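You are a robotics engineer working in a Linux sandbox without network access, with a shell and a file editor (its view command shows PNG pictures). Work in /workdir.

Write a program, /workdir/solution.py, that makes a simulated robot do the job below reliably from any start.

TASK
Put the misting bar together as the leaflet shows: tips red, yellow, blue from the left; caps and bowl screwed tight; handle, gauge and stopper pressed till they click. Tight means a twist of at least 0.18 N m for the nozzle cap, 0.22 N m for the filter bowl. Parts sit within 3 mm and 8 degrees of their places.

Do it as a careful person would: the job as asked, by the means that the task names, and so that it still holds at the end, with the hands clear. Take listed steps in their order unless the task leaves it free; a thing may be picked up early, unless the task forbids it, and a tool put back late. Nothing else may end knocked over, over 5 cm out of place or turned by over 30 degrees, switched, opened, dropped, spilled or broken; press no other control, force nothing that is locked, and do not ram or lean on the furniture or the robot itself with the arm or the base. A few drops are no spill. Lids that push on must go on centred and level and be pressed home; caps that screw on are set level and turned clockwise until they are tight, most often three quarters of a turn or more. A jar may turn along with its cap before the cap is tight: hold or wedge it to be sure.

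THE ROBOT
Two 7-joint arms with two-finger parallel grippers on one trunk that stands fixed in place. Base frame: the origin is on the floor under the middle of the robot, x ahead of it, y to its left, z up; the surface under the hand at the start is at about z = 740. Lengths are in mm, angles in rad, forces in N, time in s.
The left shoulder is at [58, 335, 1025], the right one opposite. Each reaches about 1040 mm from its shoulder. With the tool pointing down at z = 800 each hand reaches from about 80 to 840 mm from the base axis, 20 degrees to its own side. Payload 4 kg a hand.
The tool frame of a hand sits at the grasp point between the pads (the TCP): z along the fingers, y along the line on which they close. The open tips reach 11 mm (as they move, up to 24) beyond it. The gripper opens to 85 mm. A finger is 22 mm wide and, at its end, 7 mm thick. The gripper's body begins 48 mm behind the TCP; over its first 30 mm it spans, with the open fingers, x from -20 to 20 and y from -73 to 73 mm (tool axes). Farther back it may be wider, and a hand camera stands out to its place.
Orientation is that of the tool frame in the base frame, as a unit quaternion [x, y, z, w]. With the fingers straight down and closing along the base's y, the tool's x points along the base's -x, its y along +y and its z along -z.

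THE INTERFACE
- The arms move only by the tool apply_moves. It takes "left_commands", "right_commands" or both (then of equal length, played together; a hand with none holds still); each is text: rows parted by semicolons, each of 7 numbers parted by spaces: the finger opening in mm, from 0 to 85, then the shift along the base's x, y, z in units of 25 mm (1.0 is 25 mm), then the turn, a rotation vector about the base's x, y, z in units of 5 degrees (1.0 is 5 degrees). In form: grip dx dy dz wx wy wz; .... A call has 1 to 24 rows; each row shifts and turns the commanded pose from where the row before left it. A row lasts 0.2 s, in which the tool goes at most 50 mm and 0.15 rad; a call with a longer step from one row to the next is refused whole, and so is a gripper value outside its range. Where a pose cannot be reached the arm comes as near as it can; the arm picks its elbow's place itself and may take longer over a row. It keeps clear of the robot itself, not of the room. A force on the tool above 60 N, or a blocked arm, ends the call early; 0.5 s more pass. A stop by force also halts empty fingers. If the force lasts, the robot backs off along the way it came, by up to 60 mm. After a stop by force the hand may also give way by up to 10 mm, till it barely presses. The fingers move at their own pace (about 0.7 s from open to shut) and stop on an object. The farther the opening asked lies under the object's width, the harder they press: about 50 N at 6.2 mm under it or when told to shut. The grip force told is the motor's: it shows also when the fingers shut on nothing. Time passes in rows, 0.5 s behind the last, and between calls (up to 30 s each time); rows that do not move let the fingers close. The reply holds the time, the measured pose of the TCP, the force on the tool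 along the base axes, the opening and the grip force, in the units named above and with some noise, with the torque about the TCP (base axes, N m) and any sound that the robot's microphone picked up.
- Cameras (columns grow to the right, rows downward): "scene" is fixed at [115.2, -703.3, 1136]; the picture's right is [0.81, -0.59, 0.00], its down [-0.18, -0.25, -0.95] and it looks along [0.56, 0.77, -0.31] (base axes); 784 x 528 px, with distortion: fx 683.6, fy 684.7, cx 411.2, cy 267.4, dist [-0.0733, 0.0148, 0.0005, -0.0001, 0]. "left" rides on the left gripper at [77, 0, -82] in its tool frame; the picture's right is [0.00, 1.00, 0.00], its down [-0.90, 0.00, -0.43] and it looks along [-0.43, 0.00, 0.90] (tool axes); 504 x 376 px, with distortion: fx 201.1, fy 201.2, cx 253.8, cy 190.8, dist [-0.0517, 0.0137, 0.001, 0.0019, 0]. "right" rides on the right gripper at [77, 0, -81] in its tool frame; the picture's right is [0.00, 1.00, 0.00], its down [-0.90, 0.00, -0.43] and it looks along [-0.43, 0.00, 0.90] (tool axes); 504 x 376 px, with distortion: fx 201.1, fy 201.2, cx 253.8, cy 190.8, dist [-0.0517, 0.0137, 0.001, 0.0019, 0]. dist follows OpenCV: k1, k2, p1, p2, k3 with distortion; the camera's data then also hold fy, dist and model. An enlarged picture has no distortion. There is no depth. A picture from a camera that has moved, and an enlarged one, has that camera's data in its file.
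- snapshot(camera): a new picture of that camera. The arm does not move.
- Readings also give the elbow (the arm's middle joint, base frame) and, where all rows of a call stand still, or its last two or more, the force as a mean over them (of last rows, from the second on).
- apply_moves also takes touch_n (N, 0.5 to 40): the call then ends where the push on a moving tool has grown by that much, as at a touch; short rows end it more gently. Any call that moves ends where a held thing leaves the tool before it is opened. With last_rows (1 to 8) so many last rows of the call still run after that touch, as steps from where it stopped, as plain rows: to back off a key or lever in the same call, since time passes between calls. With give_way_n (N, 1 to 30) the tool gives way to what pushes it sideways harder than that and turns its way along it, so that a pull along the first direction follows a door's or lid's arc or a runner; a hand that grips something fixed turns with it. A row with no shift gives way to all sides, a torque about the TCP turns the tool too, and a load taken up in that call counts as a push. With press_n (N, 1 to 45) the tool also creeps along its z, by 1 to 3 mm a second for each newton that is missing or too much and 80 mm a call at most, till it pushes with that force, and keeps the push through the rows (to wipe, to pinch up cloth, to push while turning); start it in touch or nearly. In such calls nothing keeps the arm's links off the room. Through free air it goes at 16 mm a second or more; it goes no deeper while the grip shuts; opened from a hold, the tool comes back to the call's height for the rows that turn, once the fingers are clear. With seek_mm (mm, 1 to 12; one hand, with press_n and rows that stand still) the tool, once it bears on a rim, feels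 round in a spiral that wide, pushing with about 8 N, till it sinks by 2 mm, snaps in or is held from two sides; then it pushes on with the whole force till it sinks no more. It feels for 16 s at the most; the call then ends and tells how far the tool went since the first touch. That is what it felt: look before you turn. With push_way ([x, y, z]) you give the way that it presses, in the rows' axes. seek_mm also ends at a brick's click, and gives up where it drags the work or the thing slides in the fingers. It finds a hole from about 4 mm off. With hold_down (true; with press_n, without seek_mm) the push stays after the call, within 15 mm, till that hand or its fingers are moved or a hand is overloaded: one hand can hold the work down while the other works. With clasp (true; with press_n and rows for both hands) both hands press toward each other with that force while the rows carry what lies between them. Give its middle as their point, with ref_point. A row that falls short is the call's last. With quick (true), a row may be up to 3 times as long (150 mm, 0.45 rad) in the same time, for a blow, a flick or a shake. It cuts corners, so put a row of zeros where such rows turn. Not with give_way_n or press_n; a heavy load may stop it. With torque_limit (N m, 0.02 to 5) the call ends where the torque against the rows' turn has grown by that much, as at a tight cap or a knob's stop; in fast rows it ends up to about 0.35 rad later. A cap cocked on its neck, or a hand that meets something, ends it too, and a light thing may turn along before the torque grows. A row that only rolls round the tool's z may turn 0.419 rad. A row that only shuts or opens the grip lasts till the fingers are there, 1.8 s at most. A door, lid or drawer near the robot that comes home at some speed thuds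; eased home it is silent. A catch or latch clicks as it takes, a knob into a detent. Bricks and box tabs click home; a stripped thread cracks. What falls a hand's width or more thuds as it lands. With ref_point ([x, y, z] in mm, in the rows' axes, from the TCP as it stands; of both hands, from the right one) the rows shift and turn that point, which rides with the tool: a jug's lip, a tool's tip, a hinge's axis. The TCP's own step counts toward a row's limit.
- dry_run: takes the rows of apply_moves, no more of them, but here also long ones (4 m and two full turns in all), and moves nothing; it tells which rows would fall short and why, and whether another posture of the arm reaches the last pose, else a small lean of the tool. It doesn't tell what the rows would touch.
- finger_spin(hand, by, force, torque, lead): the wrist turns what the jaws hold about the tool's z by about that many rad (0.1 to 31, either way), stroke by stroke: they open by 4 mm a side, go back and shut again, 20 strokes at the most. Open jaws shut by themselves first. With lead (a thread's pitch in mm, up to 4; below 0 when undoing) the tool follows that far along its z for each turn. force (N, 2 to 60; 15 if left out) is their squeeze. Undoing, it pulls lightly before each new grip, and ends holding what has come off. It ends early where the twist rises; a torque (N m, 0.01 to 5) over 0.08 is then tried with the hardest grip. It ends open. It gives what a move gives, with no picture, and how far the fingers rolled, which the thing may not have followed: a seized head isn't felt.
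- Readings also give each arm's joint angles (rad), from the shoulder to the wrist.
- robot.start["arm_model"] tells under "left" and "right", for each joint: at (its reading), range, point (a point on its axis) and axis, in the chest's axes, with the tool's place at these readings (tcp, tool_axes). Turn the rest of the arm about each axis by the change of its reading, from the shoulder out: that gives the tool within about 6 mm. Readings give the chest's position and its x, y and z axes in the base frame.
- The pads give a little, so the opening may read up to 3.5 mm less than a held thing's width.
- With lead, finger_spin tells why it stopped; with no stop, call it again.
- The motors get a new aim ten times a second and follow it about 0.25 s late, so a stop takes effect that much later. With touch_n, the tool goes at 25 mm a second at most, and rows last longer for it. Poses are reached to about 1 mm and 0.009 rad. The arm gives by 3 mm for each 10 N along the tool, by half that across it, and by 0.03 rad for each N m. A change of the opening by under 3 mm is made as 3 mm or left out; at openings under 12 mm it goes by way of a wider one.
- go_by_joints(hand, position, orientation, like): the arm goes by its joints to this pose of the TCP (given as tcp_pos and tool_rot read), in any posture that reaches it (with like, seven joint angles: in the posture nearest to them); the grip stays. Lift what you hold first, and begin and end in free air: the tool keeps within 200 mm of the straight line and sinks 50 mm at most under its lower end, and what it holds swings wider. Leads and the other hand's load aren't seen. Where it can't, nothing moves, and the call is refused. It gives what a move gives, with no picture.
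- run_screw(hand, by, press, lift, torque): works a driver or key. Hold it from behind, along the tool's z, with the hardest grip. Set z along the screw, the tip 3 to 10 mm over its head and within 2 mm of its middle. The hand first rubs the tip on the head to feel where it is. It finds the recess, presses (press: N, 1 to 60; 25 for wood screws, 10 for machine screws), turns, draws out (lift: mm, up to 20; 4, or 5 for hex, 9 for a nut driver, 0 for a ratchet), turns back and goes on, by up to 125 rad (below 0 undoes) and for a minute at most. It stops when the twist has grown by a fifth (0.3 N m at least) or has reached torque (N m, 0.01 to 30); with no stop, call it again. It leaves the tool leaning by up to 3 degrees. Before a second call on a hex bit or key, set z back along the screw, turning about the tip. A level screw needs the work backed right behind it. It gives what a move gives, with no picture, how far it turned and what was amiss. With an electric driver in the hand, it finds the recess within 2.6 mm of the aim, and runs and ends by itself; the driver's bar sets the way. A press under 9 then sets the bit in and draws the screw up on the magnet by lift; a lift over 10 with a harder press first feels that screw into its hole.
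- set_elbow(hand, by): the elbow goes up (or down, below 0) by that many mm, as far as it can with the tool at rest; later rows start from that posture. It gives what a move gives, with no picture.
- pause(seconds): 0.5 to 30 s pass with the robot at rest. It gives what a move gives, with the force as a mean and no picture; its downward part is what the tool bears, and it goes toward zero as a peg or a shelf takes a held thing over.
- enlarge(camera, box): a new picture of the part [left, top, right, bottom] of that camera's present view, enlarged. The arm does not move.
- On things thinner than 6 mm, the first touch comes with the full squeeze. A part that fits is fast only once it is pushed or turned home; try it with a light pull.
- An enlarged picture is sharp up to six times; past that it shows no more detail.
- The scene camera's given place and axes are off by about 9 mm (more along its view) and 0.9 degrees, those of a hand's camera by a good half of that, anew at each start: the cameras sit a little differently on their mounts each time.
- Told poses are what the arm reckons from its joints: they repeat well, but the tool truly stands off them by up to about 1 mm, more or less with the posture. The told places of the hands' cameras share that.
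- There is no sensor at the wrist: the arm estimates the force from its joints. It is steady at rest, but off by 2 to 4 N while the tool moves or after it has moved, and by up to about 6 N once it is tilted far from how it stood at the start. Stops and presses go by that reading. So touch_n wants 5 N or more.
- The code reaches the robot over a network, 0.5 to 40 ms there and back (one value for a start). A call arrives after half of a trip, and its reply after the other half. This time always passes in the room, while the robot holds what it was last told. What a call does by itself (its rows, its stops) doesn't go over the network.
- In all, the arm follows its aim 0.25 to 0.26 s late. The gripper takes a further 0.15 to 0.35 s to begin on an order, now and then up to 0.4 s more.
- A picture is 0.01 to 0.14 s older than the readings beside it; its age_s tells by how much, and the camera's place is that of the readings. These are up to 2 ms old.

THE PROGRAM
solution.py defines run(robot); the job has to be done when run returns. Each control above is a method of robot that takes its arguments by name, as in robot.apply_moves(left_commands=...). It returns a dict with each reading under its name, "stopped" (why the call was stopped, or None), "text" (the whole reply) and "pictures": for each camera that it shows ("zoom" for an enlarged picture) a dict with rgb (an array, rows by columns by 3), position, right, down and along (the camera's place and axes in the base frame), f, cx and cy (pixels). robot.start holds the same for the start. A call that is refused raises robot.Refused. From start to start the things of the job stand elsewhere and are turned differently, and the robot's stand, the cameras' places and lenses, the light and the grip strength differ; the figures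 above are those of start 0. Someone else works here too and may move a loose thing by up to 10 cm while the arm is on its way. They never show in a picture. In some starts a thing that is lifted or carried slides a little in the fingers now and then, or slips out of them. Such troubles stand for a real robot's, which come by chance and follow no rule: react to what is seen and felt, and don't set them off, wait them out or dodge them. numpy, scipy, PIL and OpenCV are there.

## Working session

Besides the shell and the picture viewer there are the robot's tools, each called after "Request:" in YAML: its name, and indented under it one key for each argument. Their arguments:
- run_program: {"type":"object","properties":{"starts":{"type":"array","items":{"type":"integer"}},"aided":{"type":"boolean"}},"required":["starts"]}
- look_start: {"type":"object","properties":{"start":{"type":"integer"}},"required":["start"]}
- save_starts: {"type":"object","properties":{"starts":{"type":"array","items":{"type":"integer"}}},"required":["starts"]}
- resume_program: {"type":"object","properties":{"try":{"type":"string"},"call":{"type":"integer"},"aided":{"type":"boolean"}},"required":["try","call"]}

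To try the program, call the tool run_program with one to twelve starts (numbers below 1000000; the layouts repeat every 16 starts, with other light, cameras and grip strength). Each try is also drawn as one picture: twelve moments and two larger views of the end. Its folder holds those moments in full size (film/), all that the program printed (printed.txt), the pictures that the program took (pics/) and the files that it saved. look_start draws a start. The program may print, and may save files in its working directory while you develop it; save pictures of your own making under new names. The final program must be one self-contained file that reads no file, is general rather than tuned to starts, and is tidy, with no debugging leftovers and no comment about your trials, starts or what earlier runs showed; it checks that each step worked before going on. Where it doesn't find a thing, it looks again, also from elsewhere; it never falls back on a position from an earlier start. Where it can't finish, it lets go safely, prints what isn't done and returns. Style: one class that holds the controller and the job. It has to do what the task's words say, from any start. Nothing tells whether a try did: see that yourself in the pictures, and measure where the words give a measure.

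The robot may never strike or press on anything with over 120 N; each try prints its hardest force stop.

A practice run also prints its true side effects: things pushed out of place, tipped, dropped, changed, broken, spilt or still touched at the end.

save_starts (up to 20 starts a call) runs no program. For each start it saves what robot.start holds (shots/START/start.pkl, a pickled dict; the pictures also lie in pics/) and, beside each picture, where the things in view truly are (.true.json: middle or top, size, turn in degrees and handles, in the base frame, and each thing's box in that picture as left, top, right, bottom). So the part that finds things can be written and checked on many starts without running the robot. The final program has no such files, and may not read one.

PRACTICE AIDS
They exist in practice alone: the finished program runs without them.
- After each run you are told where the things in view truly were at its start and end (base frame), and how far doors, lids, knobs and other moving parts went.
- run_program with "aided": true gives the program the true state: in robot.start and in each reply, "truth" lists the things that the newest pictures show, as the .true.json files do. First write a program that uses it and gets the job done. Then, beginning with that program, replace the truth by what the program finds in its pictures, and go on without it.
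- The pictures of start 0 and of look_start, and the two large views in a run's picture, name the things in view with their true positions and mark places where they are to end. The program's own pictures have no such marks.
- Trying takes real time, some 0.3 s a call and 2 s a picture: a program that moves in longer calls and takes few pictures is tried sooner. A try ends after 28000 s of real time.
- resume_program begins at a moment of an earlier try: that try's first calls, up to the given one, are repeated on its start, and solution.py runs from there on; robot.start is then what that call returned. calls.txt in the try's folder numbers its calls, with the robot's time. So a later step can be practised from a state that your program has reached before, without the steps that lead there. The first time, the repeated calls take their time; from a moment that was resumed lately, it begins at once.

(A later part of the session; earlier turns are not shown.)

Request:
run_program:
  starts: [50000,51601,54803,56404,58005,59606,61207,62808]

```text
start 50000: the program ran to its end; ended at 907 s after 632 calls; force stops 0; side effects: none; picture: runs/027_start50000/film.png
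truly, at the start (base frame, mm): nozzle strainer middle [543.0, -130.0, 754.0], turned -3.0 degrees; nozzle strainer middle [856.0, -126.0, 754.0], turned 141.0 degrees; nozzle strainer middle [383.0, -138.0, 754.0], turned -40.0 degrees; red spray tip middle [645.0, -151.0, 752.0], turned -160.0 degrees; yellow spray tip middle [615.0, 6.0, 764.0], turned -42.0 degrees; blue spray tip middle [611.0, -242.0, 752.0], turned -110.0 degrees; sealing ring middle [706.0, 384.0, 776.0], turned -93.0 degrees; filter cartridge middle [441.0, 227.0, 769.0], turned 106.0 degrees; nozzle cap middle [434.0, -225.0, 752.0], turned 179.0 degrees; nozzle cap middle [667.0, -343.0, 752.0], turned -79.0 degrees; nozzle cap middle [485.0, 52.0, 752.0], turned -56.0 degrees; filter bowl middle [499.0, 581.0, 764.0], turned 80.0 degrees; valve handle middle [786.0, 223.0, 749.0], turned -148.0 degrees; pressure gauge middle [493.0, 350.0, 761.0], turned -75.0 degrees; drain stopper middle [495.0, 272.0, 747.0], turned -161.0 degrees; green spray tip middle [699.0, -103.0, 770.0], turned -88.0 degrees
truly, at the end (base frame, mm): nozzle strainer middle [591.0, -9.0, 802.0], turned -2.0 degrees; nozzle strainer middle [588.0, 65.0, 802.0], turned -70.0 degrees; red spray tip middle [588.0, 66.0, 822.0], turned -82.0 degrees; yellow spray tip middle [591.0, -9.0, 822.0], turned -51.0 degrees; blue spray tip middle [594.0, -84.0, 822.0], turned -116.0 degrees; sealing ring middle [582.0, 280.0, 798.0], turned -146.0 degrees; filter cartridge middle [582.0, 280.0, 837.0], turned 136.0 degrees; nozzle cap middle [591.0, -9.0, 810.0], turned 150.0 degrees; nozzle cap middle [594.0, -84.0, 810.0], turned -80.0 degrees; nozzle cap middle [589.0, 66.0, 810.0], turned -84.0 degrees; filter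 bowl middle [582.0, 281.0, 838.0], turned -14.0 degrees; valve handle middle [584.0, 206.0, 804.0], turned -88.0 degrees; pressure gauge middle [587.0, 139.0, 809.0], turned -89.0 degrees; drain stopper middle [596.0, -145.0, 804.0], turned 70.0 degrees
stopper for drain: it isn't where it was
The misting bar is complete.

start 51601: the program ran to its end; ended at 994 s after 672 calls; force stops 0; side effects: none; picture: runs/027_start51601/film.png
truly, at the start (base frame, mm): nozzle strainer middle [731.0, -88.0, 754.0], turned 29.0 degrees; nozzle strainer middle [827.0, 187.0, 754.0], turned 110.0 degrees; nozzle strainer middle [828.0, -26.0, 754.0], turned 21.0 degrees; red spray tip middle [659.0, -288.0, 748.0], turned 106.0 degrees; yellow spray tip middle [753.0, -136.0, 752.0], turned 116.0 degrees; blue spray tip middle [798.0, -373.0, 752.0], turned -105.0 degrees; sealing ring middle [722.0, 216.0, 776.0], turned -72.0 degrees; filter cartridge middle [500.0, 196.0, 769.0], turned -177.0 degrees; nozzle cap middle [536.0, -403.0, 752.0], turned -51.0 degrees; nozzle cap middle [624.0, -338.0, 752.0], turned 11.0 degrees; nozzle cap middle [879.0, 4.0, 752.0], turned 9.0 degrees; filter bowl middle [764.0, 351.0, 764.0], turned 25.0 degrees; valve handle middle [543.0, -72.0, 749.0], turned -132.0 degrees; pressure gauge middle [486.0, 454.0, 761.0], turned -167.0 degrees; drain stopper middle [936.0, -91.0, 747.0], turned 58.0 degrees; green spray tip middle [809.0, -199.0, 770.0], turned -77.0 degrees
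truly, at the end (base frame, mm): nozzle strainer middle [669.0, -54.0, 802.0], turned 76.0 degrees; nozzle strainer middle [687.0, -128.0, 802.0], turned 3.0 degrees; red spray tip middle [670.0, -55.0, 822.0], turned -59.0 degrees; yellow spray tip middle [686.0, -128.0, 822.0], turned 104.0 degrees; blue spray tip middle [703.0, -201.0, 822.0], turned -78.0 degrees; sealing ring middle [621.0, 154.0, 798.0], turned -28.0 degrees; filter cartridge middle [621.0, 155.0, 837.0], turned -163.0 degrees; nozzle cap middle [686.0, -128.0, 810.0], turned -64.0 degrees; nozzle cap middle [669.0, -55.0, 810.0], turned -9.0 degrees; nozzle cap middle [703.0, -201.0, 810.0], turned -19.0 degrees; filter bowl middle [621.0, 155.0, 838.0], turned -32.0 degrees; valve handle middle [638.0, 82.0, 804.0], turned -76.0 degrees; pressure gauge middle [653.0, 16.0, 809.0], turned -76.0 degrees; drain stopper middle [716.0, -261.0, 804.0], turned 174.0 degrees
strainer for nozzle 1: the fingers didn't get hold of it
blue tip for nozzle 3: the robot refused go_by_joints
blue tip for nozzle 3: the robot refused go_by_joints
blue tip for nozzle 3: the robot refused go_by_joints
blue tip for nozzle 3: the robot refused go_by_joints
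blue tip for nozzle 3: it lies otherwise than it seemed
The misting bar is complete.

start 54803: the program ran to its end; ended at 1098 s after 920 calls; force stops 0; side effects: none; picture: runs/027_start54803/film.png
truly, at the start (base frame, mm): nozzle strainer middle [489.0, -143.0, 754.0], turned -41.0 degrees; nozzle strainer middle [751.0, -10.0, 754.0], turned -52.0 degrees; nozzle strainer middle [571.0, -329.0, 754.0], turned -48.0 degrees; red spray tip middle [596.0, -268.0, 748.0], turned -163.0 degrees; yellow spray tip middle [719.0, -51.0, 752.0], turned -169.0 degrees; blue spray tip middle [808.0, -315.0, 752.0], turned 54.0 degrees; sealing ring middle [758.0, 280.0, 776.0], turned -92.0 degrees; filter cartridge middle [563.0, 254.0, 769.0], turned 30.0 degrees; nozzle cap middle [846.0, -150.0, 752.0], turned -127.0 degrees; nozzle cap middle [536.0, -246.0, 752.0], turned -161.0 degrees; nozzle cap middle [481.0, 53.0, 752.0], turned -99.0 degrees; filter bowl middle [488.0, 332.0, 764.0], turned 71.0 degrees; valve handle middle [524.0, 164.0, 749.0], turned 58.0 degrees; pressure gauge middle [768.0, 47.0, 761.0], turned 86.0 degrees; drain stopper middle [701.0, 70.0, 747.0], turned 29.0 degrees; green spray tip middle [709.0, -170.0, 770.0], turned -93.0 degrees
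truly, at the end (base frame, mm): nozzle strainer middle [675.0, -145.0, 747.0], turned 135.0 degrees; red spray tip middle [619.0, -9.0, 822.0], turned 121.0 degrees; yellow spray tip middle [617.0, -84.0, 822.0], turned -160.0 degrees; blue spray tip middle [808.0, -315.0, 752.0], turned 54.0 degrees; sealing ring middle [625.0, 206.0, 798.0], turned -73.0 degrees; filter cartridge middle [626.0, 206.0, 837.0], turned 29.0 degrees; nozzle cap middle [846.0, -150.0, 752.0], turned -127.0 degrees; nozzle cap middle [619.0, -9.0, 810.0], turned 180.0 degrees; nozzle cap middle [617.0, -84.0, 810.0], turned -140.0 degrees; filter bowl middle [625.0, 206.0, 838.0], turned -2.0 degrees; valve handle middle [623.0, 131.0, 804.0], turned 88.0 degrees; pressure gauge middle [621.0, 64.0, 809.0], turned -91.0 degrees; drain stopper middle [613.0, -220.0, 804.0], turned -58.0 degrees
strainer for nozzle 3: the part slipped out of the fingers
strainer for nozzle 3: the strainer isn't in its place
strainer for nozzle 3: no hand gets hold of it
strainer for nozzle 3: no hand gets hold of it
strainer for nozzle 3: no hand gets hold of it
strainer for nozzle 3: no hand gets hold of it
strainer for nozzle 3: no hand gets hold of it
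strainer for nozzle 3: no hand gets hold of it
strainer for nozzle 3: no hand gets hold of it
strainer for nozzle 3: no hand gets hold of it
strainer for nozzle 3: no hand gets hold of it
strainer for nozzle 3: no hand gets hold of it
strainer for nozzle 3: no hand gets hold of it
strainer for nozzle 3: no hand gets hold of it
ring for filter: it doesn't go in
ring for filter: it isn't to be seen
Not done: strainer at nozzle 3, blue tip at nozzle 3, cap at nozzle 3

start 56404: the program ran to its end; ended at 993 s after 717 calls; force stops 0; side effects: none; picture: runs/027_start56404/film.png
truly, at the start (base frame, mm): nozzle strainer middle [489.0, 84.0, 753.0], turned 161.0 degrees; nozzle strainer middle [483.0, -174.0, 754.0], turned -33.0 degrees; nozzle strainer middle [730.0, 170.0, 754.0], turned 150.0 degrees; red spray tip middle [690.0, -325.0, 752.0], turned -16.0 degrees; yellow spray tip middle [764.0, -120.0, 752.0], turned -172.0 degrees; blue spray tip middle [639.0, -361.0, 752.0], turned -102.0 degrees; sealing ring middle [637.0, 314.0, 776.0], turned -84.0 degrees; filter cartridge middle [520.0, 304.0, 769.0], turned 76.0 degrees; nozzle cap middle [350.0, -113.0, 752.0], turned -35.0 degrees; nozzle cap middle [289.0, -178.0, 752.0], turned 88.0 degrees; nozzle cap middle [459.0, -63.0, 752.0], turned -82.0 degrees; filter bowl middle [757.0, 406.0, 764.0], turned 146.0 degrees; valve handle middle [719.0, 304.0, 749.0], turned 10.0 degrees; pressure gauge middle [438.0, 64.0, 761.0], turned -161.0 degrees; drain stopper middle [443.0, 159.0, 747.0], turned 7.0 degrees; green spray tip middle [642.0, -166.0, 770.0], turned -90.0 degrees
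truly, at the end (base frame, mm): nozzle strainer middle [538.0, -70.0, 802.0], turned 131.0 degrees; nozzle strainer middle [536.0, 5.0, 802.0], turned -35.0 degrees; nozzle strainer middle [537.0, -145.0, 802.0], turned 102.0 degrees; red spray tip middle [536.0, 5.0, 822.0], turned -5.0 degrees; yellow spray tip middle [537.0, -70.0, 822.0], turned -142.0 degrees; blue spray tip middle [538.0, -145.0, 822.0], turned -80.0 degrees; sealing ring middle [536.0, 220.0, 798.0], turned -70.0 degrees; filter cartridge middle [535.0, 220.0, 837.0], turned 77.0 degrees; nozzle cap middle [537.0, 5.0, 810.0], turned -71.0 degrees; nozzle cap middle [538.0, -145.0, 810.0], turned -92.0 degrees; nozzle cap middle [537.0, -70.0, 810.0], turned -128.0 degrees; valve handle middle [536.0, 145.0, 804.0], turned -92.0 degrees; pressure gauge middle [536.0, 78.0, 809.0], turned -89.0 degrees; drain stopper middle [538.0, -206.0, 804.0], turned 103.0 degrees
strainer for nozzle 2: it isn't where it was
cap for nozzle 2: the part slipped out of the fingers
stopper for drain: the part slipped out of the fingers
The misting bar is complete.

start 58005: the program ran to its end; ended at 920 s after 627 calls; force stops 0; side effects: none; picture: runs/027_start58005/film.png
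truly, at the start (base frame, mm): nozzle strainer middle [828.0, -152.0, 754.0], turned 24.0 degrees; nozzle strainer middle [493.0, 14.0, 754.0], turned -77.0 degrees; nozzle strainer middle [674.0, -273.0, 754.0], turned 127.0 degrees; red spray tip middle [693.0, -197.0, 752.0], turned 124.0 degrees; yellow spray tip middle [682.0, -63.0, 752.0], turned 93.0 degrees; blue spray tip middle [856.0, -215.0, 752.0], turned -146.0 degrees; sealing ring middle [729.0, 277.0, 776.0], turned -106.0 degrees; filter cartridge middle [471.0, 333.0, 769.0], turned 22.0 degrees; nozzle cap middle [771.0, -384.0, 752.0], turned 64.0 degrees; nozzle cap middle [566.0, -348.0, 752.0], turned -146.0 degrees; nozzle cap middle [624.0, -328.0, 752.0], turned 109.0 degrees; filter bowl middle [375.0, 186.0, 764.0], turned -141.0 degrees; valve handle middle [553.0, 352.0, 749.0], turned 127.0 degrees; pressure gauge middle [491.0, 136.0, 761.0], turned 152.0 degrees; drain stopper middle [809.0, 62.0, 747.0], turned -129.0 degrees; green spray tip middle [724.0, -159.0, 770.0], turned -82.0 degrees
truly, at the end (base frame, mm): nozzle strainer middle [608.0, -77.0, 802.0], turned -100.0 degrees; nozzle strainer middle [598.0, -2.0, 802.0], turned 146.0 degrees; red spray tip middle [598.0, -2.0, 822.0], turned 137.0 degrees; yellow spray tip middle [608.0, -76.0, 822.0], turned 93.0 degrees; blue spray tip middle [618.0, -151.0, 822.0], turned -129.0 degrees; sealing ring middle [568.0, 211.0, 798.0], turned -45.0 degrees; filter cartridge middle [568.0, 210.0, 837.0], turned 30.0 degrees; nozzle cap middle [618.0, -151.0, 810.0], turned 98.0 degrees; nozzle cap middle [608.0, -77.0, 810.0], turned -152.0 degrees; nozzle cap middle [598.0, -2.0, 810.0], turned 119.0 degrees; filter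 bowl middle [568.0, 211.0, 838.0], turned 112.0 degrees; valve handle middle [578.0, 136.0, 804.0], turned 100.0 degrees; pressure gauge middle [588.0, 70.0, 809.0], turned -82.0 degrees; drain stopper middle [626.0, -211.0, 804.0], turned -68.0 degrees
ring for filter: the part slipped out of the fingers
The misting bar is complete.

start 59606: the program ran to its end; ended at 927 s after 643 calls; force stops 0; side effects: none; picture: runs/027_start59606/film.png
truly, at the start (base frame, mm): nozzle strainer middle [739.0, -324.0, 754.0], turned -126.0 degrees; nozzle strainer middle [534.0, -104.0, 754.0], turned 20.0 degrees; nozzle strainer middle [760.0, 35.0, 754.0], turned 78.0 degrees; red spray tip middle [804.0, -251.0, 770.0], turned -78.0 degrees; yellow spray tip middle [666.0, -193.0, 764.0], turned -99.0 degrees; blue spray tip middle [793.0, -398.0, 752.0], turned 96.0 degrees; sealing ring middle [697.0, 253.0, 776.0], turned -78.0 degrees; filter cartridge middle [404.0, 76.0, 769.0], turned 162.0 degrees; nozzle cap middle [712.0, -429.0, 752.0], turned 112.0 degrees; nozzle cap middle [544.0, -245.0, 752.0], turned 76.0 degrees; nozzle cap middle [556.0, -348.0, 752.0], turned -101.0 degrees; filter bowl middle [614.0, 480.0, 764.0], turned -99.0 degrees; valve handle middle [459.0, -90.0, 749.0], turned 145.0 degrees; pressure gauge middle [533.0, 284.0, 761.0], turned 121.0 degrees; drain stopper middle [663.0, 325.0, 747.0], turned 3.0 degrees; green spray tip middle [792.0, -196.0, 770.0], turned -78.0 degrees
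truly, at the end (base frame, mm): nozzle strainer middle [623.0, -44.0, 802.0], turned -91.0 degrees; nozzle strainer middle [642.0, -192.0, 802.0], turned 5.0 degrees; nozzle strainer middle [633.0, -118.0, 802.0], turned 97.0 degrees; red spray tip middle [623.0, -43.0, 822.0], turned -46.0 degrees; yellow spray tip middle [633.0, -118.0, 822.0], turned -108.0 degrees; blue spray tip middle [642.0, -192.0, 822.0], turned 150.0 degrees; sealing ring middle [598.0, 170.0, 798.0], turned -119.0 degrees; filter cartridge middle [598.0, 171.0, 837.0], turned -163.0 degrees; nozzle cap middle [624.0, -44.0, 810.0], turned 142.0 degrees; nozzle cap middle [641.0, -193.0, 810.0], turned 50.0 degrees; nozzle cap middle [633.0, -118.0, 810.0], turned -115.0 degrees; filter bowl middle [599.0, 170.0, 838.0], turned -8.0 degrees; valve handle middle [607.0, 95.0, 804.0], turned 98.0 degrees; pressure gauge middle [615.0, 29.0, 809.0], turned -83.0 degrees; drain stopper middle [648.0, -253.0, 804.0], turned 171.0 degrees
strainer for nozzle 1: the fingers didn't get hold of it
strainer for nozzle 3: the part slipped out of the fingers
The misting bar is complete.

start 61207: the program ran to its end; ended at 898 s after 607 calls; force stops 0; side effects: none; picture: runs/027_start61207/film.png
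truly, at the start (base frame, mm): nozzle strainer middle [481.0, -168.0, 754.0], turned 133.0 degrees; nozzle strainer middle [776.0, -134.0, 754.0], turned 10.0 degrees; nozzle strainer middle [652.0, -160.0, 754.0], turned -41.0 degrees; red spray tip middle [677.0, -322.0, 752.0], turned -8.0 degrees; yellow spray tip middle [760.0, -178.0, 752.0], turned -115.0 degrees; blue spray tip middle [582.0, -401.0, 752.0], turned -90.0 degrees; sealing ring middle [703.0, 148.0, 776.0], turned -85.0 degrees; filter cartridge middle [369.0, 254.0, 769.0], turned 44.0 degrees; nozzle cap middle [380.0, -364.0, 752.0], turned 37.0 degrees; nozzle cap middle [496.0, -353.0, 752.0], turned 122.0 degrees; nozzle cap middle [671.0, -490.0, 752.0], turned -44.0 degrees; filter bowl middle [429.0, 53.0, 764.0], turned 23.0 degrees; valve handle middle [563.0, 259.0, 749.0], turned 55.0 degrees; pressure gauge middle [792.0, -26.0, 761.0], turned 121.0 degrees; drain stopper middle [506.0, -252.0, 747.0], turned 156.0 degrees; gauge holder middle [709.0, 80.0, 758.0], turned -85.0 degrees
truly, at the end (base frame, mm): nozzle strainer middle [606.0, -197.0, 802.0], turned 107.0 degrees; nozzle strainer middle [599.0, -122.0, 802.0], turned -38.0 degrees; red spray tip middle [599.0, -122.0, 822.0], turned -1.0 degrees; yellow spray tip middle [606.0, -197.0, 822.0], turned -119.0 degrees; blue spray tip middle [612.0, -271.0, 822.0], turned -96.0 degrees; sealing ring middle [578.0, 93.0, 798.0], turned -68.0 degrees; filter cartridge middle [578.0, 92.0, 837.0], turned 49.0 degrees; nozzle cap middle [612.0, -271.0, 810.0], turned 10.0 degrees; nozzle cap middle [598.0, -122.0, 810.0], turned 107.0 degrees; nozzle cap middle [605.0, -196.0, 810.0], turned -16.0 degrees; filter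 bowl middle [579.0, 92.0, 838.0], turned -26.0 degrees; valve handle middle [585.0, 18.0, 804.0], turned 95.0 degrees; pressure gauge middle [592.0, -49.0, 809.0], turned -85.0 degrees; drain stopper middle [618.0, -332.0, 804.0], turned -80.0 degrees
The misting bar is complete.

start 62808: the program ran to its end; ended at 971 s after 672 calls; force stops 0; side effects: none; picture: runs/027_start62808/film.png
truly, at the start (base frame, mm): nozzle strainer middle [487.0, -7.0, 754.0], turned 158.0 degrees; nozzle strainer middle [795.0, -321.0, 754.0], turned -151.0 degrees; nozzle strainer middle [471.0, -58.0, 754.0], turned 88.0 degrees; red spray tip middle [564.0, -290.0, 752.0], turned 76.0 degrees; yellow spray tip middle [620.0, -130.0, 750.0], turned 122.0 degrees; blue spray tip middle [621.0, -363.0, 748.0], turned 145.0 degrees; sealing ring middle [709.0, 287.0, 776.0], turned -92.0 degrees; filter cartridge middle [787.0, 121.0, 769.0], turned -111.0 degrees; nozzle cap middle [679.0, -54.0, 752.0], turned 165.0 degrees; nozzle cap middle [491.0, -442.0, 752.0], turned -3.0 degrees; nozzle cap middle [622.0, -416.0, 752.0], turned -7.0 degrees; filter bowl middle [367.0, 254.0, 764.0], turned 166.0 degrees; valve handle middle [693.0, 66.0, 749.0], turned 135.0 degrees; pressure gauge middle [434.0, 20.0, 761.0], turned -118.0 degrees; drain stopper middle [475.0, 158.0, 747.0], turned -38.0 degrees; green spray tip middle [661.0, -210.0, 770.0], turned -95.0 degrees
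truly, at the end (base frame, mm): nozzle strainer middle [572.0, -30.0, 802.0], turned 137.0 degrees; nozzle strainer middle [560.0, -179.0, 802.0], turned -127.0 degrees; nozzle strainer middle [566.0, -104.0, 802.0], turned 65.0 degrees; red spray tip middle [572.0, -30.0, 822.0], turned 64.0 degrees; yellow spray tip middle [565.0, -104.0, 822.0], turned 102.0 degrees; blue spray tip middle [559.0, -179.0, 822.0], turned 13.0 degrees; sealing ring middle [589.0, 185.0, 798.0], turned -140.0 degrees; filter cartridge middle [590.0, 185.0, 837.0], turned -131.0 degrees; nozzle cap middle [559.0, -179.0, 810.0], turned 141.0 degrees; nozzle cap middle [572.0, -30.0, 810.0], turned 19.0 degrees; nozzle cap middle [566.0, -105.0, 810.0], turned 9.0 degrees; filter bowl middle [589.0, 184.0, 838.0], turned 10.0 degrees; valve handle middle [583.0, 110.0, 804.0], turned 86.0 degrees; pressure gauge middle [578.0, 43.0, 809.0], turned -93.0 degrees; drain stopper middle [554.0, -240.0, 804.0], turned -80.0 degrees
cap for nozzle 2: the part slipped out of the fingers
bowl for filter: the part slipped out of the fingers
The misting bar is complete.
```

```bash
cd /workdir; ls runs/027_start54803 runs/027_start54803/pics | head -30; ls runs/027_start54803/pics | wc -l; grep -n "go_by" runs/027_start51601/calls.txt | cut -c1-300; sed -n 110,175p runs/027_start54803/calls.txt | cut -c1-130
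```

```text
runs/027_start54803:
calls.txt
film
film.png
pics
printed.txt
solution.py

runs/027_start54803/pics:
000_left.json
000_left.png
000_right.json
000_right.png
000_scene.json
000_scene.png
008_right.json
008_right.png
009_zoom.json
009_zoom.png
010_zoom.json
010_zoom.png
011_zoom.json
011_zoom.png
012_zoom.json
012_zoom.png
013_zoom.json
013_zoom.png
014_zoom.json
014_zoom.png
017_right.json
694
240:240 284.5 s go_by_joints
110 101.2 s dry_run
111 102.9 s apply_moves
112 102.9 s enlarge
113 103.0 s enlarge
114 104.4 s apply_moves
115 107.5 s apply_moves
116 109.0 s apply_moves
117 110.3 s apply_moves
118 110.3 s enlarge
119 110.7 s dry_run
120 110.8 s dry_run
121 114.5 s apply_moves
122 114.5 s enlarge
123 117.4 s apply_moves
124 118.7 s apply_moves
125 119.8 s apply_moves
126 119.9 s dry_run
127 121.6 s apply_moves
128 122.5 s apply_moves
129 122.5 s enlarge
130 122.7 s dry_run
131 122.7 s dry_run
132 124.5 s apply_moves
133 124.6 s enlarge
134 124.7 s dry_run
135 124.8 s dry_run
136 129.7 s apply_moves
137 131.0 s apply_moves
138 131.0 s enlarge
139 131.5 s enlarge
140 131.7 s dry_run
141 131.7 s dry_run
142 136.6 s apply_moves
143 138.0 s apply_moves
144 138.0 s enlarge
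145 138.1 s dry_run
146 138.2 s dry_run
147 143.1 s apply_moves
148 143.1 s enlarge
149 143.7 s dry_run
150 143.7 s dry_run
151 148.7 s apply_moves
152 152.4 s apply_moves
153 152.4 s enlarge
154 152.4 s enlarge
155 152.5 s enlarge
156 152.5 s enlarge
157 152.5 s enlarge
158 152.6 s enlarge
159 152.7 s dry_run
160 152.8 s dry_run
161 157.7 s apply_moves
162 160.2 s apply_moves
163 160.2 s enlarge
164 160.2 s enlarge
165 160.3 s enlarge
166 160.3 s enlarge
167 160.3 s enlarge
168 160.4 s enlarge
169 162.8 s apply_moves
170 165.7 s apply_moves
171 165.8 s dry_run
172 165.9 s dry_run
173 169.0 s apply_moves
174 169.0 s enlarge
175 169.1 s enlarge
```

```bash
cd /workdir && cat src/b_models.py src/e_planning.py
```

```text
# ---------------------------------------------------------------- the things of the job

def kind(shape, grips=(), rests=(0, 180, 90), count=1, seat=0.0, mouth=0.0, symmetry=15):
    """A kind of part.

    A grip is (width, from height, to height) and, on a part that isn't round, the bearing of the hand; rests
    are the tilts it can lie at; seat is the height of its foot over the table when it is set in, and mouth
    that at which the foot meets its place; it fits there alike at turns that lie its symmetry apart.
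    """
    return Record(shape=shape, grips=grips, rests=rests, count=count, seat=seat, mouth=mouth, symmetry=symmetry,
                  round=shape.section is not None)


def spray_tip(colour):
    shape = solid([(0, 0), (2, 0), (2.9, 3.4), (2.9, 6.3, 0), (8.9, 6.3), (8.9, 9.2), (6.6, 9.2, 0), (6.6, 21.5),
                   (4, 24), (0, 24)], colour=colour, tinted=(6, 23))
    return kind(shape, [(13.1, 9.2, 21.5), (17.7, 6.3, 9.2)], (0, 180, 102), seat=70, mouth=76)


KINDS = {
    "strainer": kind(solid([(0, 0), (3.4, 0), (4.9, 2.2), (4.9, 18.6, 0), (8.55, 18.6), (8.55, 27.1), (7.75, 27.9),
                            (4.7, 27.9), (3.9, 27.1), (3.9, 18.6, 0), (0, 18.6)], colour="brass", tinted=(19, 28)),
                     [(17.0, 18.6, 27.6)], (0, 180, 78), count=3, seat=48, mouth=66),
    "red tip": spray_tip("red"),
    "yellow tip": spray_tip("yellow"),
    "blue tip": spray_tip("blue"),
    "green tip": spray_tip("green"),
    "cap": kind(solid([(11.5, 0), (16.15, 0), (16.15, 24), (15.2, 24.8), (7.7, 24.8), (6.9, 24), (6.9, 20, 0),
                       (11.5, 20, 0)], gap=1.5, colour="dark"),
                [(32.5, 1, 24)], count=3, seat=64, mouth=94),
    "ring": kind(solid([(19.35, 1), (20.35, 0), (23.3, 0), (24.3, 1), (24.3, 3), (23.3, 4), (20.35, 4), (19.35, 3)],
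                       gap=3, colour="red", tinted=(3.9, 5)), rests=(0,), seat=56, mouth=68.5),
    "cartridge": kind(solid([(6.5, 0), (13.5, 0), (13.5, 2.6), (13.5, 55.4), (13.5, 58), (6.5, 58), (6.5, 55.4),
                             (6.5, 2.6)], gap=1.8, colour="dark", tinted=(55.5, 59)),
                      [(26.7, 20, 57.5)], (0, 90), seat=68, mouth=85.5),
    "bowl": kind(solid([(21.3, 0), (24.8, 0), (24.8, 16), (23.3, 16, 0), (23.3, 69.4), (21.7, 73.3), (0, 76),
                        (0, 69.4, 0), (21.3, 69.4, 0)], gap=2.5, colour="blue", tinted=(0.5, 15)),
                 [(46.6, 28, 68)], (91, 0, 180), seat=66, mouth=126),
    "handle": kind(solid(blocks=[[(-7.8, 7.8), (-9.8, 9.8), (0, 15.3)], [(-3.7, 3.7), (9.8, 25.6), (3.5, 19)],
                                 [(-3.7, 3.7), (-25.6, -9.8), (3.5, 19)]], gap=1.3, colour="red", tinted=(2, 17)),
                   [(15.7, 0, 15.3, 90), (51.2, 3.5, 19, 0)], seat=55, mouth=63.5, symmetry=180),
    "stopper": kind(solid([(0, 0), (2.3, 0), (3.9, 2.7), (3.9, 16, 0), (7.35, 16), (7.35, 30.4), (5.8, 32), (0, 32)],
                          colour="orange", tinted=(2, 31)),
                    [(14.8, 16, 30.5)], (90, 180, 0), seat=49, mouth=64.3),
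    "gauge": kind(solid([(0, 0), (3.2, 0), (4.65, 2.8), (4.65, 24.8, 0), (21, 24.8), (21, 42), (18.9, 42), (0, 42)],
                        gap=1.8, colour="pale", tinted=(25, 43)),
                  [(41.2, 25, 42)], (0, 180, 57), seat=49, mouth=64.3, symmetry=360),
}

# Hue and half width of each colour, in degrees.
HUES = {"red": (2, 16), "orange": (23, 12), "brass": (41, 15), "yellow": (50, 14), "green": (125, 45),
        "blue": (218, 28)}


def port(radius, flat, bore, top, wall, colour=None):
    """The top of a tube that stands on the bar."""
    return solid([(bore, top - wall, 0), (radius, top - wall, 0), (radius, top - 1), (radius - 1, top), (flat, top),
                  (bore, top - 1)], colour=colour, tinted=(top - 1, top + 1))


def rod(radius, start, end):
    return solid([(0, start), (radius, start), (radius, end), (0, end)], gap=50)


# The bar's frame: the origin on the table under the drain, y along the bar toward the filter.
NOZZLE = port(11, 7, 6, 66, 9)
STATIONS = {
    "drain": (0.0, port(8.45, 5.1, 4.1, 64.3, 2.5, "blue")),
    "nozzle 3": (60.0, NOZZLE),
    "nozzle 2": (135.5, NOZZLE),
    "nozzle 1": (211.0, NOZZLE),
    "gauge": (284.0, port(8.45, 6.15, 5.1, 64.3, 2.5, "blue")),
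    "valve": (351.0, solid(blocks=[[(-4.45, 4.45), (-2.74, 2.74), (53.5, 60.2)],
                                   [(-2.84, 2.84), (-1.21, 1.21), (60.2, 63.5)]], gap=0.6)),
    "filter": (426.0, solid([(0, 20), (24.9, 20, 0), (24.9, 55.7), (19.2, 55.7, 0), (19.2, 66.5), (17.7, 68),
                             (5.8, 68, 0), (5.8, 82), (3.7, 85.5), (0, 85.5)], gap=1.5)),
}
PORT_HEIGHT, PIPE_HEIGHT = 64.0, 30.5
PIPES = [rod(12, -16, 426), rod(9, 426, 490)] + [rod(14, s - 16, s + 16) for s in (0, 60, 135.5, 211, 284)]
VALVE_BODY = solid([(0, 20), (16, 20), (16, 47), (11, 53.5), (0, 53.5)], gap=50)
BOARD = solid(blocks=[[(-40, 40), (-23, 487), (0, 12)]] + [[(-16, 16), (s - 6, s + 6), (12, 36)]
                                                            for s in (30, 173.3, 317.5)], gap=50)
WHITE_TRAY = solid(blocks=[[(-50.3, 50.3), (-110.2, 110.2), (0, 23)]], gap=4, colour="pale")
BLUE_TRAY = solid([(0, 23), (20.5, 23, 0), (20.5, 34, 0), (17.3, 34, 0), (17.3, 36, 0), (0, 36)],
                  [[(-35, 35), (-173, 37), (0, 23)]], gap=4, colour="blue")
LEAFLET = solid(blocks=[[(0, 0.5), (-210.5, 210.5), (0, 299)]], gap=8, colour="pale")
LEAFLET_STAND = solid(blocks=[[(140, 250), (-210, 210), (263, 264)]], gap=99)
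# Shape, lean and range of distances behind the bar.
SURROUNDINGS = {"white tray": (WHITE_TRAY, 0, (70, 220)), "blue tray": (BLUE_TRAY, 0, (60, 210)),
                "leaflet": (LEAFLET, 28, (200, 390))}


# ---------------------------------------------------------------- planning

BEARINGS = np.arange(0, 360, 15)
TURNS_ABOUT = pose(yawed(BEARINGS), np.zeros(3))
CAMERA = np.array([77.0, 0.0, -81.0])
SHOULDERS = {hand: np.array([58.0, 335.0 * side, 1025.0]) for hand, side in SIDES.items()}
PARKING = {hand: pose(yawed(60 * side) @ DOWN, [330, 430 * side, 1080]) for hand, side in SIDES.items()}
WRIST = 309.5  # how far the wrist lies behind the TCP
OPEN_BY, SQUEEZE, HOVER = 9.0, 4.0, 45.0
RING_RADIUS, RING_TILT = 20.3, 22.0
# A grip has the width that it holds, the openings for coming near, holding and letting go, and the depth
# by which the fingers feel on for what the part lies on.
BY_THE_WALL = Record(width=7.7, near=13.0, tight=0.0, loose=16.0, beyond=4.5)
FROM_INSIDE = Record(width=17.8, near=4.0, tight=22.0, loose=14.0, beyond=3.0)


def posture(hand, tool):
    """The arm's reach to the wrist, the wrist's bend and the hand's roll (0 to 360), with the elbow up and out."""
    way = tool.t - WRIST * tool.R[..., 2] - SHOULDERS[hand]
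    reach = np.linalg.norm(way, axis=-1, keepdims=True)
    along = np.minimum((421 ** 2 - 314 ** 2 + reach ** 2) / (2 * reach), 420)
    up = unit(UP - way * way[..., 2:] / reach ** 2)
    out = 0.87 * up + 0.5 * SIDES[hand] * np.cross(up, way / reach)
    back = (unit((along / reach - 1) * way + np.sqrt(421 ** 2 - along ** 2) * out)[..., None] * tool.R).sum(-2)
    return reach[..., 0], angle(back, -UP), -SIDES[hand] * heading(back) % 360


def strain(hand, tool):
    """A cost that grows toward the limits of the arm and is infinite past them."""
    reach, bend, roll = posture(hand, tool)
    across = -SIDES[hand] * (tool.t - WRIST * tool.R[..., 2])[..., 1]
    slant = angle(tool.R[..., 2], -UP)
    excess = np.stack([(reach - 670) / 60, (360 - reach) / 70, (bend - 92) / 24, (35 - bend) / 36,
                       (np.abs(roll - 180) - 130) / 42, (across - 50) / 400, (slant - 60) / 45]).clip(0)
    return np.where(excess.max(0) > 1, np.inf, 3 * (excess ** 2).sum(0) + (slant / 60) ** 2)


def margins(heights):
    """A height map grown by 1, 3, 6, 10 and 22 mm."""
    maps = [grown(heights, 1)]
    for radius in (2, 3, 4):
        maps.append(grown(maps[-1], radius))
    return maps + [cv2.dilate(maps[-1], np.ones((25, 25), np.uint8))]


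def headroom(R, t, points, maps):
    """For each map and pose, the least height of the points over the map."""
    world = points.astype(np.float32) @ np.swapaxes(R, 1, 2).astype(np.float32) + t[:, None].astype(np.float32)
    index = np.ravel_multi_index(cells(world), MAP_SIZE)
    return np.array([(world[..., 2] - heights.take(index)).min(1) for heights in maps])


def crowding(tool, openings, maps, worth):
    """A cost for each pose that grows as the gripper nears the mapped things; infinite where it would touch."""
    R, t = tool.R.reshape(-1, 3, 3), tool.t.reshape(-1, 3)
    cost = np.where(np.ravel(worth), 0.0, np.inf)
    fingers = finger_points(*openings)
    tests = ((fingers[::23], maps[:1], [0.3], [np.inf]), (BODY_POINTS, maps[2:], [4, 8, 18], [np.inf, 1.5, 0.7]),
             (fingers, maps[:4], [0.3, 0.6, 0.9, 1.4], [np.inf, 2.5, 1.0, 0.3]))
    for points, levels, needed, costs in tests:
        alive = np.flatnonzero(np.isfinite(cost))
        for first in range(0, len(alive), 200):
            some = alive[first:first + 200]
            cost[some] += np.where(headroom(R[some], t[some], points, levels).T < needed, costs, 0).sum(1)
    return cost.reshape(np.shape(worth))


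def pad_places(shape, width, R, line):
    """Places of the tool, turned by R, at which its pads cover the line and nothing else of it meets the shape."""
    tip, depths, places = tip_reach(width), np.arange(-14.0, 22, 0.8), []
    gripper = Record(boxes=np.concatenate([finger_boxes(width + 1.2), BODY_BOXES[:1]]) + [(-1, 1), (0, 0), (-1, 1)],
                     section=None)
    for side in (0, -3.5, 3.5, -6.5, 6.5, -9, 9):
        t = line.mean(0) - np.c_[side + 0 * depths, 0 * depths, tip - depths] @ R.T
        under = (line - t[:, None]) @ R
        covered = (np.abs(under[..., 0]) < 10.2) & (under[..., 2] < tip - 0.8)
        overlap, past = covered.sum(1), tip - np.where(covered, under[..., 2], tip).min(1)
        costs = 2.5 * (1 - np.minimum(overlap / min(len(line), 16), 1)) + 0.06 * abs(side) + 0.3 * (past < 4.5)
        good = np.flatnonzero((overlap >= 6) & (past > 2.6))
        good = good[~inside(gripper, (shape.few[:400] - t[good, None]) @ R).any(1)]
        if len(good):
            best = good[costs[good].argmin()]
            places += [(R, t[k], costs[k]) for k in {good[0], good[(good < best).sum() // 2], best}]
    return places


@lru_cache(None)
def grasps(name):
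    """Each grip of a part with the tool's poses for it in the part's frame, by way and bearing, and their costs."""
    model, flips = KINDS[name], yawed([0, 180]) @ DOWN
    shape, lines = model.shape, []
    if name == "ring":
        over_middle = pose(DOWN[None, None], [[[0, 0, tip_reach(FROM_INSIDE.width) + 1.5]]])
        return [(FROM_INSIDE, compose(TURNS_ABOUT, over_middle), np.zeros((1, len(BEARINGS))))]
    for width, low, high, *bearing in model.grips:
        turns = (yawed(sum(bearing)) @ tilted(np.arange(0, 181, 15))[:, None] @ flips).reshape(-1, 3, 3)
        lines.append((width, turns, np.outer(steps(low, high, min(1, (high - low) / 7)), UP), 1.5 * len(lines)))
    if model.round and shape.bounds[2, 1] < 60:
        by_its_ends = shape.middle + np.outer(np.linspace(-1, 1, 6), [0, 1, 0])
        lines.append((shape.bounds[2, 1], turn([np.pi / 2, 0, 0]) @ flips, by_its_ends, 2.5))
    result = []
    for width, turns, line, cost in lines:
        ways = [place for R in turns for place in pad_places(shape, width, R, line)]
        R, t, costs = (np.array(column)[:, None] for column in zip(*ways))
        grip = Record(width=width, near=width + OPEN_BY, tight=width - SQUEEZE, loose=width + OPEN_BY, beyond=0.0)
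        allowed = np.where(model.round | (BEARINGS % 180 == 0), cost, np.inf)
        result.append((grip, compose(TURNS_ABOUT, pose(R, t)), costs + allowed))
    return result


@lru_cache(None)
def ring_pinches():
    """The ring's grasps by its wall; it swings in the fingers unless they stand about square to it."""
    lean, pitch, flip = lattice([-13, 0, 3, 5, 8, 13, 20], [-20, 0, 20], [90, -90]).T
    R = (tilted(lean) @ yawed(flip) @ tilted(pitch) @ DOWN)[:, None]
    holds = pose(R, [RING_RADIUS, 0, 2] + (1 - tip_reach(BY_THE_WALL.width)) * R[..., 2])
    costs = (lean / 16) ** 2 + (pitch / 20) ** 2
    return [(BY_THE_WALL, compose(TURNS_ABOUT, holds), np.tile(costs[:, None], len(BEARINGS)))]


def askew(tool):
    """A cost where one finger stands higher than the other."""
    return np.where(np.abs(tool.R[..., 2, 1]) > 0.45, np.inf, 3 * np.abs(tool.R[..., 2, 1]))


def poor_sight(tool):
    """A cost where the camera would see what the hand holds from too low."""
    return 3 * (np.maximum(angle(tool.R @ CAMERA, UP) - 50, 0) / 30) ** 2


def pose_costs(tool, openings, maps, extra):
    """For each hand, the cost of each of these poses of the tool."""
    strains = {hand: strain(hand, tool) + extra for hand in HANDS}
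    near = crowding(tool, openings, maps, np.isfinite(np.minimum(*strains.values())))
    return {hand: cost + near for hand, cost in strains.items()}


def visits(tools, opening, maps, extra=0.0):
    """Ways that lead to one of these poses of the tool, cheapest first."""
    costs = pose_costs(tools, [opening], maps, extra)
    return sorted((Record(cost=costs[hand][k], hand=hand, take=pose(tools.R[k], tools.t[k]), put=None)
                   for hand in HANDS for k in np.flatnonzero(np.isfinite(costs[hand]))), key=lambda way: way.cost)


def transfers(part, targets, maps, grips=None):
    """Ways to take a part to one of the targets, cheapest first."""
    ways = []
    turns = np.where((BEARINGS[:, None] - BEARINGS) % KINDS[part.name].symmetry == 0, 0, np.inf)
    for grip, holds, costs in grips or grasps(part.name):
        take = compose(part, holds)
        taking = pose_costs(take, [grip.near], maps, costs + askew(take))
        usable = np.isfinite(np.minimum(*taking.values())).any(1, keepdims=True)
        for target in targets:
            put = compose(target, holds)
            putting = pose_costs(put, [max(grip.loose, grip.width), grip.width], maps,
                                 np.where(usable, askew(put) + poor_sight(put) + target.cost, np.inf))
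            for hand in HANDS:
                roll = np.abs(posture(hand, take)[2][:, :, None] - posture(hand, put)[2][:, None]) / 300
                total = taking[hand][:, :, None] + putting[hand][:, None] + turns + roll
                ends, total = total.argmin(2), total.min(2)
                for way, start in zip(*np.unravel_index(np.argsort(total, None)[:150], total.shape)):
                    if np.isfinite(total[way, start]):
                        ways.append(Record(cost=total[way, start], hand=hand, grip=grip, target=target,
                                           take=pose(take.R[way, start], take.t[way, start]),
                                           put=pose(put.R[way, ends[way, start]], put.t[way, ends[way, start]])))
    return sorted(ways, key=lambda way: way.cost)


def cheapest(ways):
    return min((way.cost for way in ways), default=np.inf)


def alike(a, b):
    """Whether two ways ask nearly the same of the arm."""
    return all(apart(p, q) < 45 for p, q in ((a.take, b.take), (a.put, b.put)) if p and q)


def between(a, b, count):
    """Poses in equal steps from a, which is left out, to b."""
    share = np.arange(1, count + 1)[:, None] / count
    return pose(turn(share * twist(b.R @ a.R.T)) @ a.R, a.t + share * (b.t - a.t))


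def swing_and_yaw(R):
    swing = unit(np.cross(-UP, R[:, 2])) * np.radians(angle(-UP, R[:, 2]))
    return swing, heading(turn(-swing) @ -R[:, 0])


def raised(hand, tool, level):
    """The tool lifted to a level, and drawn in as far as the arm would be overstretched there."""
    high = shifted(tool, max(level - tool.t[2], 0) * UP)
    excess = max(posture(hand, high)[0] - max(posture(hand, tool)[0] - 1, 715), 0) * (level > tool.t[2])
    return shifted(high, 1.1 * excess * unit((SHOULDERS[hand] - tool.t) * [1, 1, 0]))


def route(hand, start, goal, roll, points, heights, other_way=False):
    """Poses from start to goal: up, across with the points clear of the map, and down.

    The hand turns the way that keeps its roll within range, or else the other way round.
    """
    (swing, yaw), (last_swing, last_yaw) = swing_and_yaw(start.R), swing_and_yaw(goal.R)

    def crossing(spin, level, count):
        share = np.linspace(0, 1, count + 1)
        ends = raised(hand, start, level).t, raised(hand, goal, level).t
        return pose(turn(swing + np.outer(share, last_swing - swing)) @ yawed(yaw + share * spin) @ DOWN,
                    ends[0] + np.outer(share, ends[1] - ends[0]))

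    spin = wrapped(last_yaw - yaw)
    rolls = np.unwrap(np.r_[roll, posture(hand, crossing(spin, 900, 24))[2]], period=360)
    spin += 360 * SIDES[hand] * np.floor(rolls[-1] / 360)
    if other_way:
        spin -= 360 * np.sign(spin)
    for level in (0, 840, 870, 900, 940, 980, 1030, 1080, 1130):
        path = crossing(spin, level, 60)
        if headroom(path.R, path.t, points, [heights]).min() > 14:
            break
    path = crossing(spin, level, int(abs(spin) / 60 + np.linalg.norm(last_swing - swing) + 1))
    return [pose(R, t) for R, t in zip(path.R, path.t)] + [goal]


def row(opening, a, b):
    """The row of a move that takes the tool from pose a to pose b."""
    numbers = np.r_[opening, (b.t - a.t) / 25, np.degrees(twist(b.R @ a.R.T)) / 5]
    return " ".join(f"{number:.4f}" for number in numbers)


def short_steps(start, path, stride):
    """The path cut into steps that a row can take."""
    poses = [start]
    for goal in path:
        spin = twist(goal.R @ poses[-1].R.T)
        length = np.linalg.norm(goal.t - poses[-1].t)
        fine = between(poses[-1], goal, int(np.ceil(max(length / stride, np.linalg.norm(spin) / 0.145, 0.1))))
        if length > 0.05 or np.linalg.norm(spin) > 0.001:
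            poses += [pose(R, t) for R, t in zip(fine.R, fine.t)]
    return poses


def vantage(point, R, distance):
    """The pose of the tool, turned by R, from which its camera sees a point well clear of the fingers."""
    return pose(R, point - R @ (CAMERA + distance * unit([-0.36, 0, 1])))


def vantages(point, distance, maps, earlier):
    """Ways to a clear view of a point that is unlike the earlier views."""
    swings = [np.zeros(3)] + [np.radians(slant) * yawed(way)[:, 0]
                              for slant in (18, 36, 54) for way in range(0, 360, 30)]
    tools = vantage(point, (turn(swings)[:, None] @ yawed(BEARINGS[::2]) @ DOWN).reshape(-1, 3, 3), distance)
    ways = unit(tools.t + tools.R @ CAMERA - point)
    lines = point + ways[:, None] * SIGHT_STEPS[8:]
    hidden = (lines[..., 2] < maps[1][cells(lines)] + 5).any(1)
    alike = sum(np.exp(-(angle(ways, view.eye - point) / 30) ** 2) for view in earlier)
    return visits(tools, 85, maps, 4 * hidden + 4 * alike + (angle(ways, UP) / 50) ** 2)


def free_spot(heights):
    """A place on the open table that both hands reach well."""
    room = cv2.distanceTransform((heights < TABLE + 1).astype(np.uint8), cv2.DIST_L2, 3)
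    spots = lattice(np.arange(400.0, 640, 10), np.arange(-300.0, 301, 10), [TABLE])
    return spots[(np.minimum(room[cells(spots)], 85) - np.linalg.norm(spots[:, :2] - [500, 0], axis=1) / 7).argmax()]


def as_target(thing, entry=0.0, base=None, cost=0.0):
    """A pose to put a part in: entry is how far it slides into its place, base the thing that takes it."""
    return Record(**{**vars(thing), "entry": entry, "base": base, "cost": cost})


def seat_of(bar, name, place):
    model, base = KINDS[name], station(bar, place)
    seat = make(name, model.shape, bar.R @ yawed(90 * (name == "handle")), base.t + model.seat * UP)
    return as_target(seat, model.mouth - model.seat, base)


def aim_at(seat):
    """Where a part is let go of: the ring drops from the top of the thread, the others are set right in."""
    return as_target(shifted(seat, seat.entry * UP), 0.0, seat.base) if seat.name == "ring" else seat


def lay_bys(name, heights):
    """Poses in which a part can be put down on the open table."""
    spot = free_spot(heights)
    turns = [np.eye(3)] + [yawed(yaw) @ tilted(tilt) for tilt in KINDS[name].rests if 45 < tilt < 135
                           for yaw in (180, 135, 225, 90, 270)]
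    return [as_target(resting(name, R, spot, TABLE), cost=2.0 + 2 * (R[2, 2] > 0.9 and len(turns) > 1)) for R in turns]


def detours(part, seat, maps):
    """Ways to put a part down so that it can be taken afresh; their costs include the way on to the seat."""
    stops = lay_bys(part.name, maps[0])
    for stop in stops:
        stop.cost += cheapest(transfers(stop, [seat], maps))
    return transfers(part, [stop for stop in stops if np.isfinite(stop.cost)], maps)


def landing(tool, load, target):
    """The pose of the tool, nearest to the given one, that puts its load in the target pose."""
    R, symmetry = tool.R @ load.R, KINDS[load.name].symmetry
    R = turn(unit(np.cross(R[:, 2], target.R[:, 2])) * np.radians(angle(R[:, 2], target.R[:, 2]))) @ R
    spin = heading(R[:, 0] @ target.R)
    return compose(pose(target.R @ yawed(round(spin / symmetry) * symmetry), target.t), inverse(load))


def hover(tool, part=None, entry=0.0):
    """The pose over the tool's at which the fingers, or the foot of their load, are well clear of a part's place."""
    top = placed(part, part.shape.few)[:, 2].max() if part else 0
    return shifted(tool, max(HOVER + entry, top + 45 - tool.t[2]) * UP)


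def is_level(ring):
    return abs(ring.R[2, 2]) > 0.98


def is_on_post(ring):
    return is_level(ring) and TABLE + 32 < middle(ring)[2] < TABLE + 40


def ring_stops(ring, seat, maps):
    """Level places near the ring, on a tray or the table, from which it can be taken on to its seat."""
    spots, patch, stops = ring.t + flat_shifts(330, 6), flat_shifts(30, 7.5), []
    ground = maps[0][cells(spots[:, None] + patch[np.linalg.norm(patch, axis=1) < 31])]
    spots[:, 2] = ground.max(1)
    tools = {hand: pose(np.tile(PARKING[hand].R, (len(spots), 1, 1)), spots + 25 * UP) for hand in HANDS}
    costs = np.minimum(*(strain(hand, tools[hand]) for hand in HANDS)) + np.linalg.norm(spots - ring.t, axis=1) / 40
    costs[(np.ptp(ground, axis=1) > 1.5) | (spots[:, 2] > TABLE + 25) | (spots[:, 0] < 400)] = np.inf
    while len(stops) < 8 and np.isfinite(costs.min()):
        flat = make("ring", ring.shape, np.eye(3), spots[costs.argmin()])
        onward = cheapest(transfers(flat, [aim_at(seat)], maps))
        stops.append(as_target(shifted(flat, 4 * UP), cost=costs.min() + onward))
        costs[np.linalg.norm(spots - flat.t, axis=1) < 35 + 10 * len(stops)] = np.inf
    return sorted(stops, key=lambda stop: stop.cost)[:3]


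def ring_presses(ring, seat, maps):
    """Ways to press one side of the ring off its post with the closed fingers, so that the other can be pinched."""
    ways, slants, stops = [], np.arange(-18, 25, 6.0), ring_stops(ring, seat, maps)
    for bearing in BEARINGS:
        tipped = make("ring", ring.shape, yawed(bearing + 180) @ tilted(-RING_TILT),
                      ring.t + yawed(bearing) @ [4, 0, -1.8])
        onward = min(cheapest(transfers(tipped, stops, maps, ring_pinches())), 30)
        R = yawed(bearing) @ tilted(-slants)
        tips = ring.t + yawed(bearing) @ [22.5, 0, 3.5] + 11 * R[:, :, 0] + tip_reach(0) * R[:, :, 2]
        for flip in yawed([0, 180]):
            for way in visits(pose(R @ flip @ DOWN, tips), 0, maps, onward + ((slants - 9) / 25) ** 2):
                way.take, way.outcome = shifted(way.take, -7 * UP), tipped
                ways.append(way)
    return sorted(ways, key=lambda way: way.cost)


STEPS = ([("strainer", f"nozzle {k}") for k in (1, 2, 3)]
         + [("red tip", "nozzle 1"), ("yellow tip", "nozzle 2"), ("blue tip", "nozzle 3")]
         + [("cap", f"nozzle {k}") for k in (1, 2, 3)]
         + [("ring", "filter"), ("cartridge", "filter"), ("bowl", "filter")]
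         + [("handle", "valve"), ("gauge", "gauge"), ("stopper", "drain")])
# The least twist of the screwed parts in N m, and the opening at which the pads slip at about twice that.
THREADS = {"cap": (0.18, 0.0), "bowl": (0.22, 41.0)}
THREAD_DEPTH, THREAD_TURN = 6.0, 1100.0
# The height over their foot at which the parts that click in are pressed.
CLICKS = {"handle": 15.3, "gauge": 42.0, "stopper": 32.0}
FASTENED = (*THREADS, *CLICKS)
```

```bash
cd /workdir && cat > mont.py <<'EOF'
import sys,glob,cv2,numpy as np
run=sys.argv[1]; ims=[]
for n in sys.argv[2:]:
    f=glob.glob('runs/%s/pics/%03d_*.png'%(run,int(n)))
    if not f: continue
    im=cv2.resize(cv2.imread(f[0]),(420,313)); cv2.putText(im,n,(5,20),0,0.7,(0,255,255),2); ims.append(im)
while len(ims)%3: ims.append(np.zeros_like(ims[0]))
cv2.imwrite('v/a.png',np.vstack([np.hstack(ims[i:i+3]) for i in range(0,len(ims),3)]))
EOF
sed -n 175,260p runs/027_start54803/calls.txt | awk '{printf "%s:%s ",$1,substr($4,1,3)}'; python3 mont.py 027_start54803 144 148 153 154 155 156 157 158 174
```

```text
175:enl 176:enl 177:enl 178:enl 179:enl 180:dry 181:dry 182:app 183:app 184:enl 185:enl 186:enl 187:enl 188:enl 189:enl 190:app 191:dry 192:dry 193:app 194:app 195:enl 196:enl 197:enl 198:enl 199:enl 200:enl 201:dry 202:dry 203:app 204:app 205:enl 206:enl 207:enl 208:enl 209:enl 210:enl 211:app 212:dry 213:dry 214:app 215:app 216:enl 217:enl 218:enl 219:enl 220:enl 221:enl 222:dry 223:dry 224:app 225:app 226:enl 227:enl 228:enl 229:enl 230:enl 231:enl 232:app 233:dry 234:dry 235:app 236:app 237:enl 238:enl 239:enl 240:enl 241:enl 242:enl 243:dry 244:dry 245:app 246:app 247:enl 248:enl 249:enl 250:enl 251:enl 252:enl 253:app 254:dry 255:dry 256:app 257:app 258:enl 259:enl 260:enl 
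```

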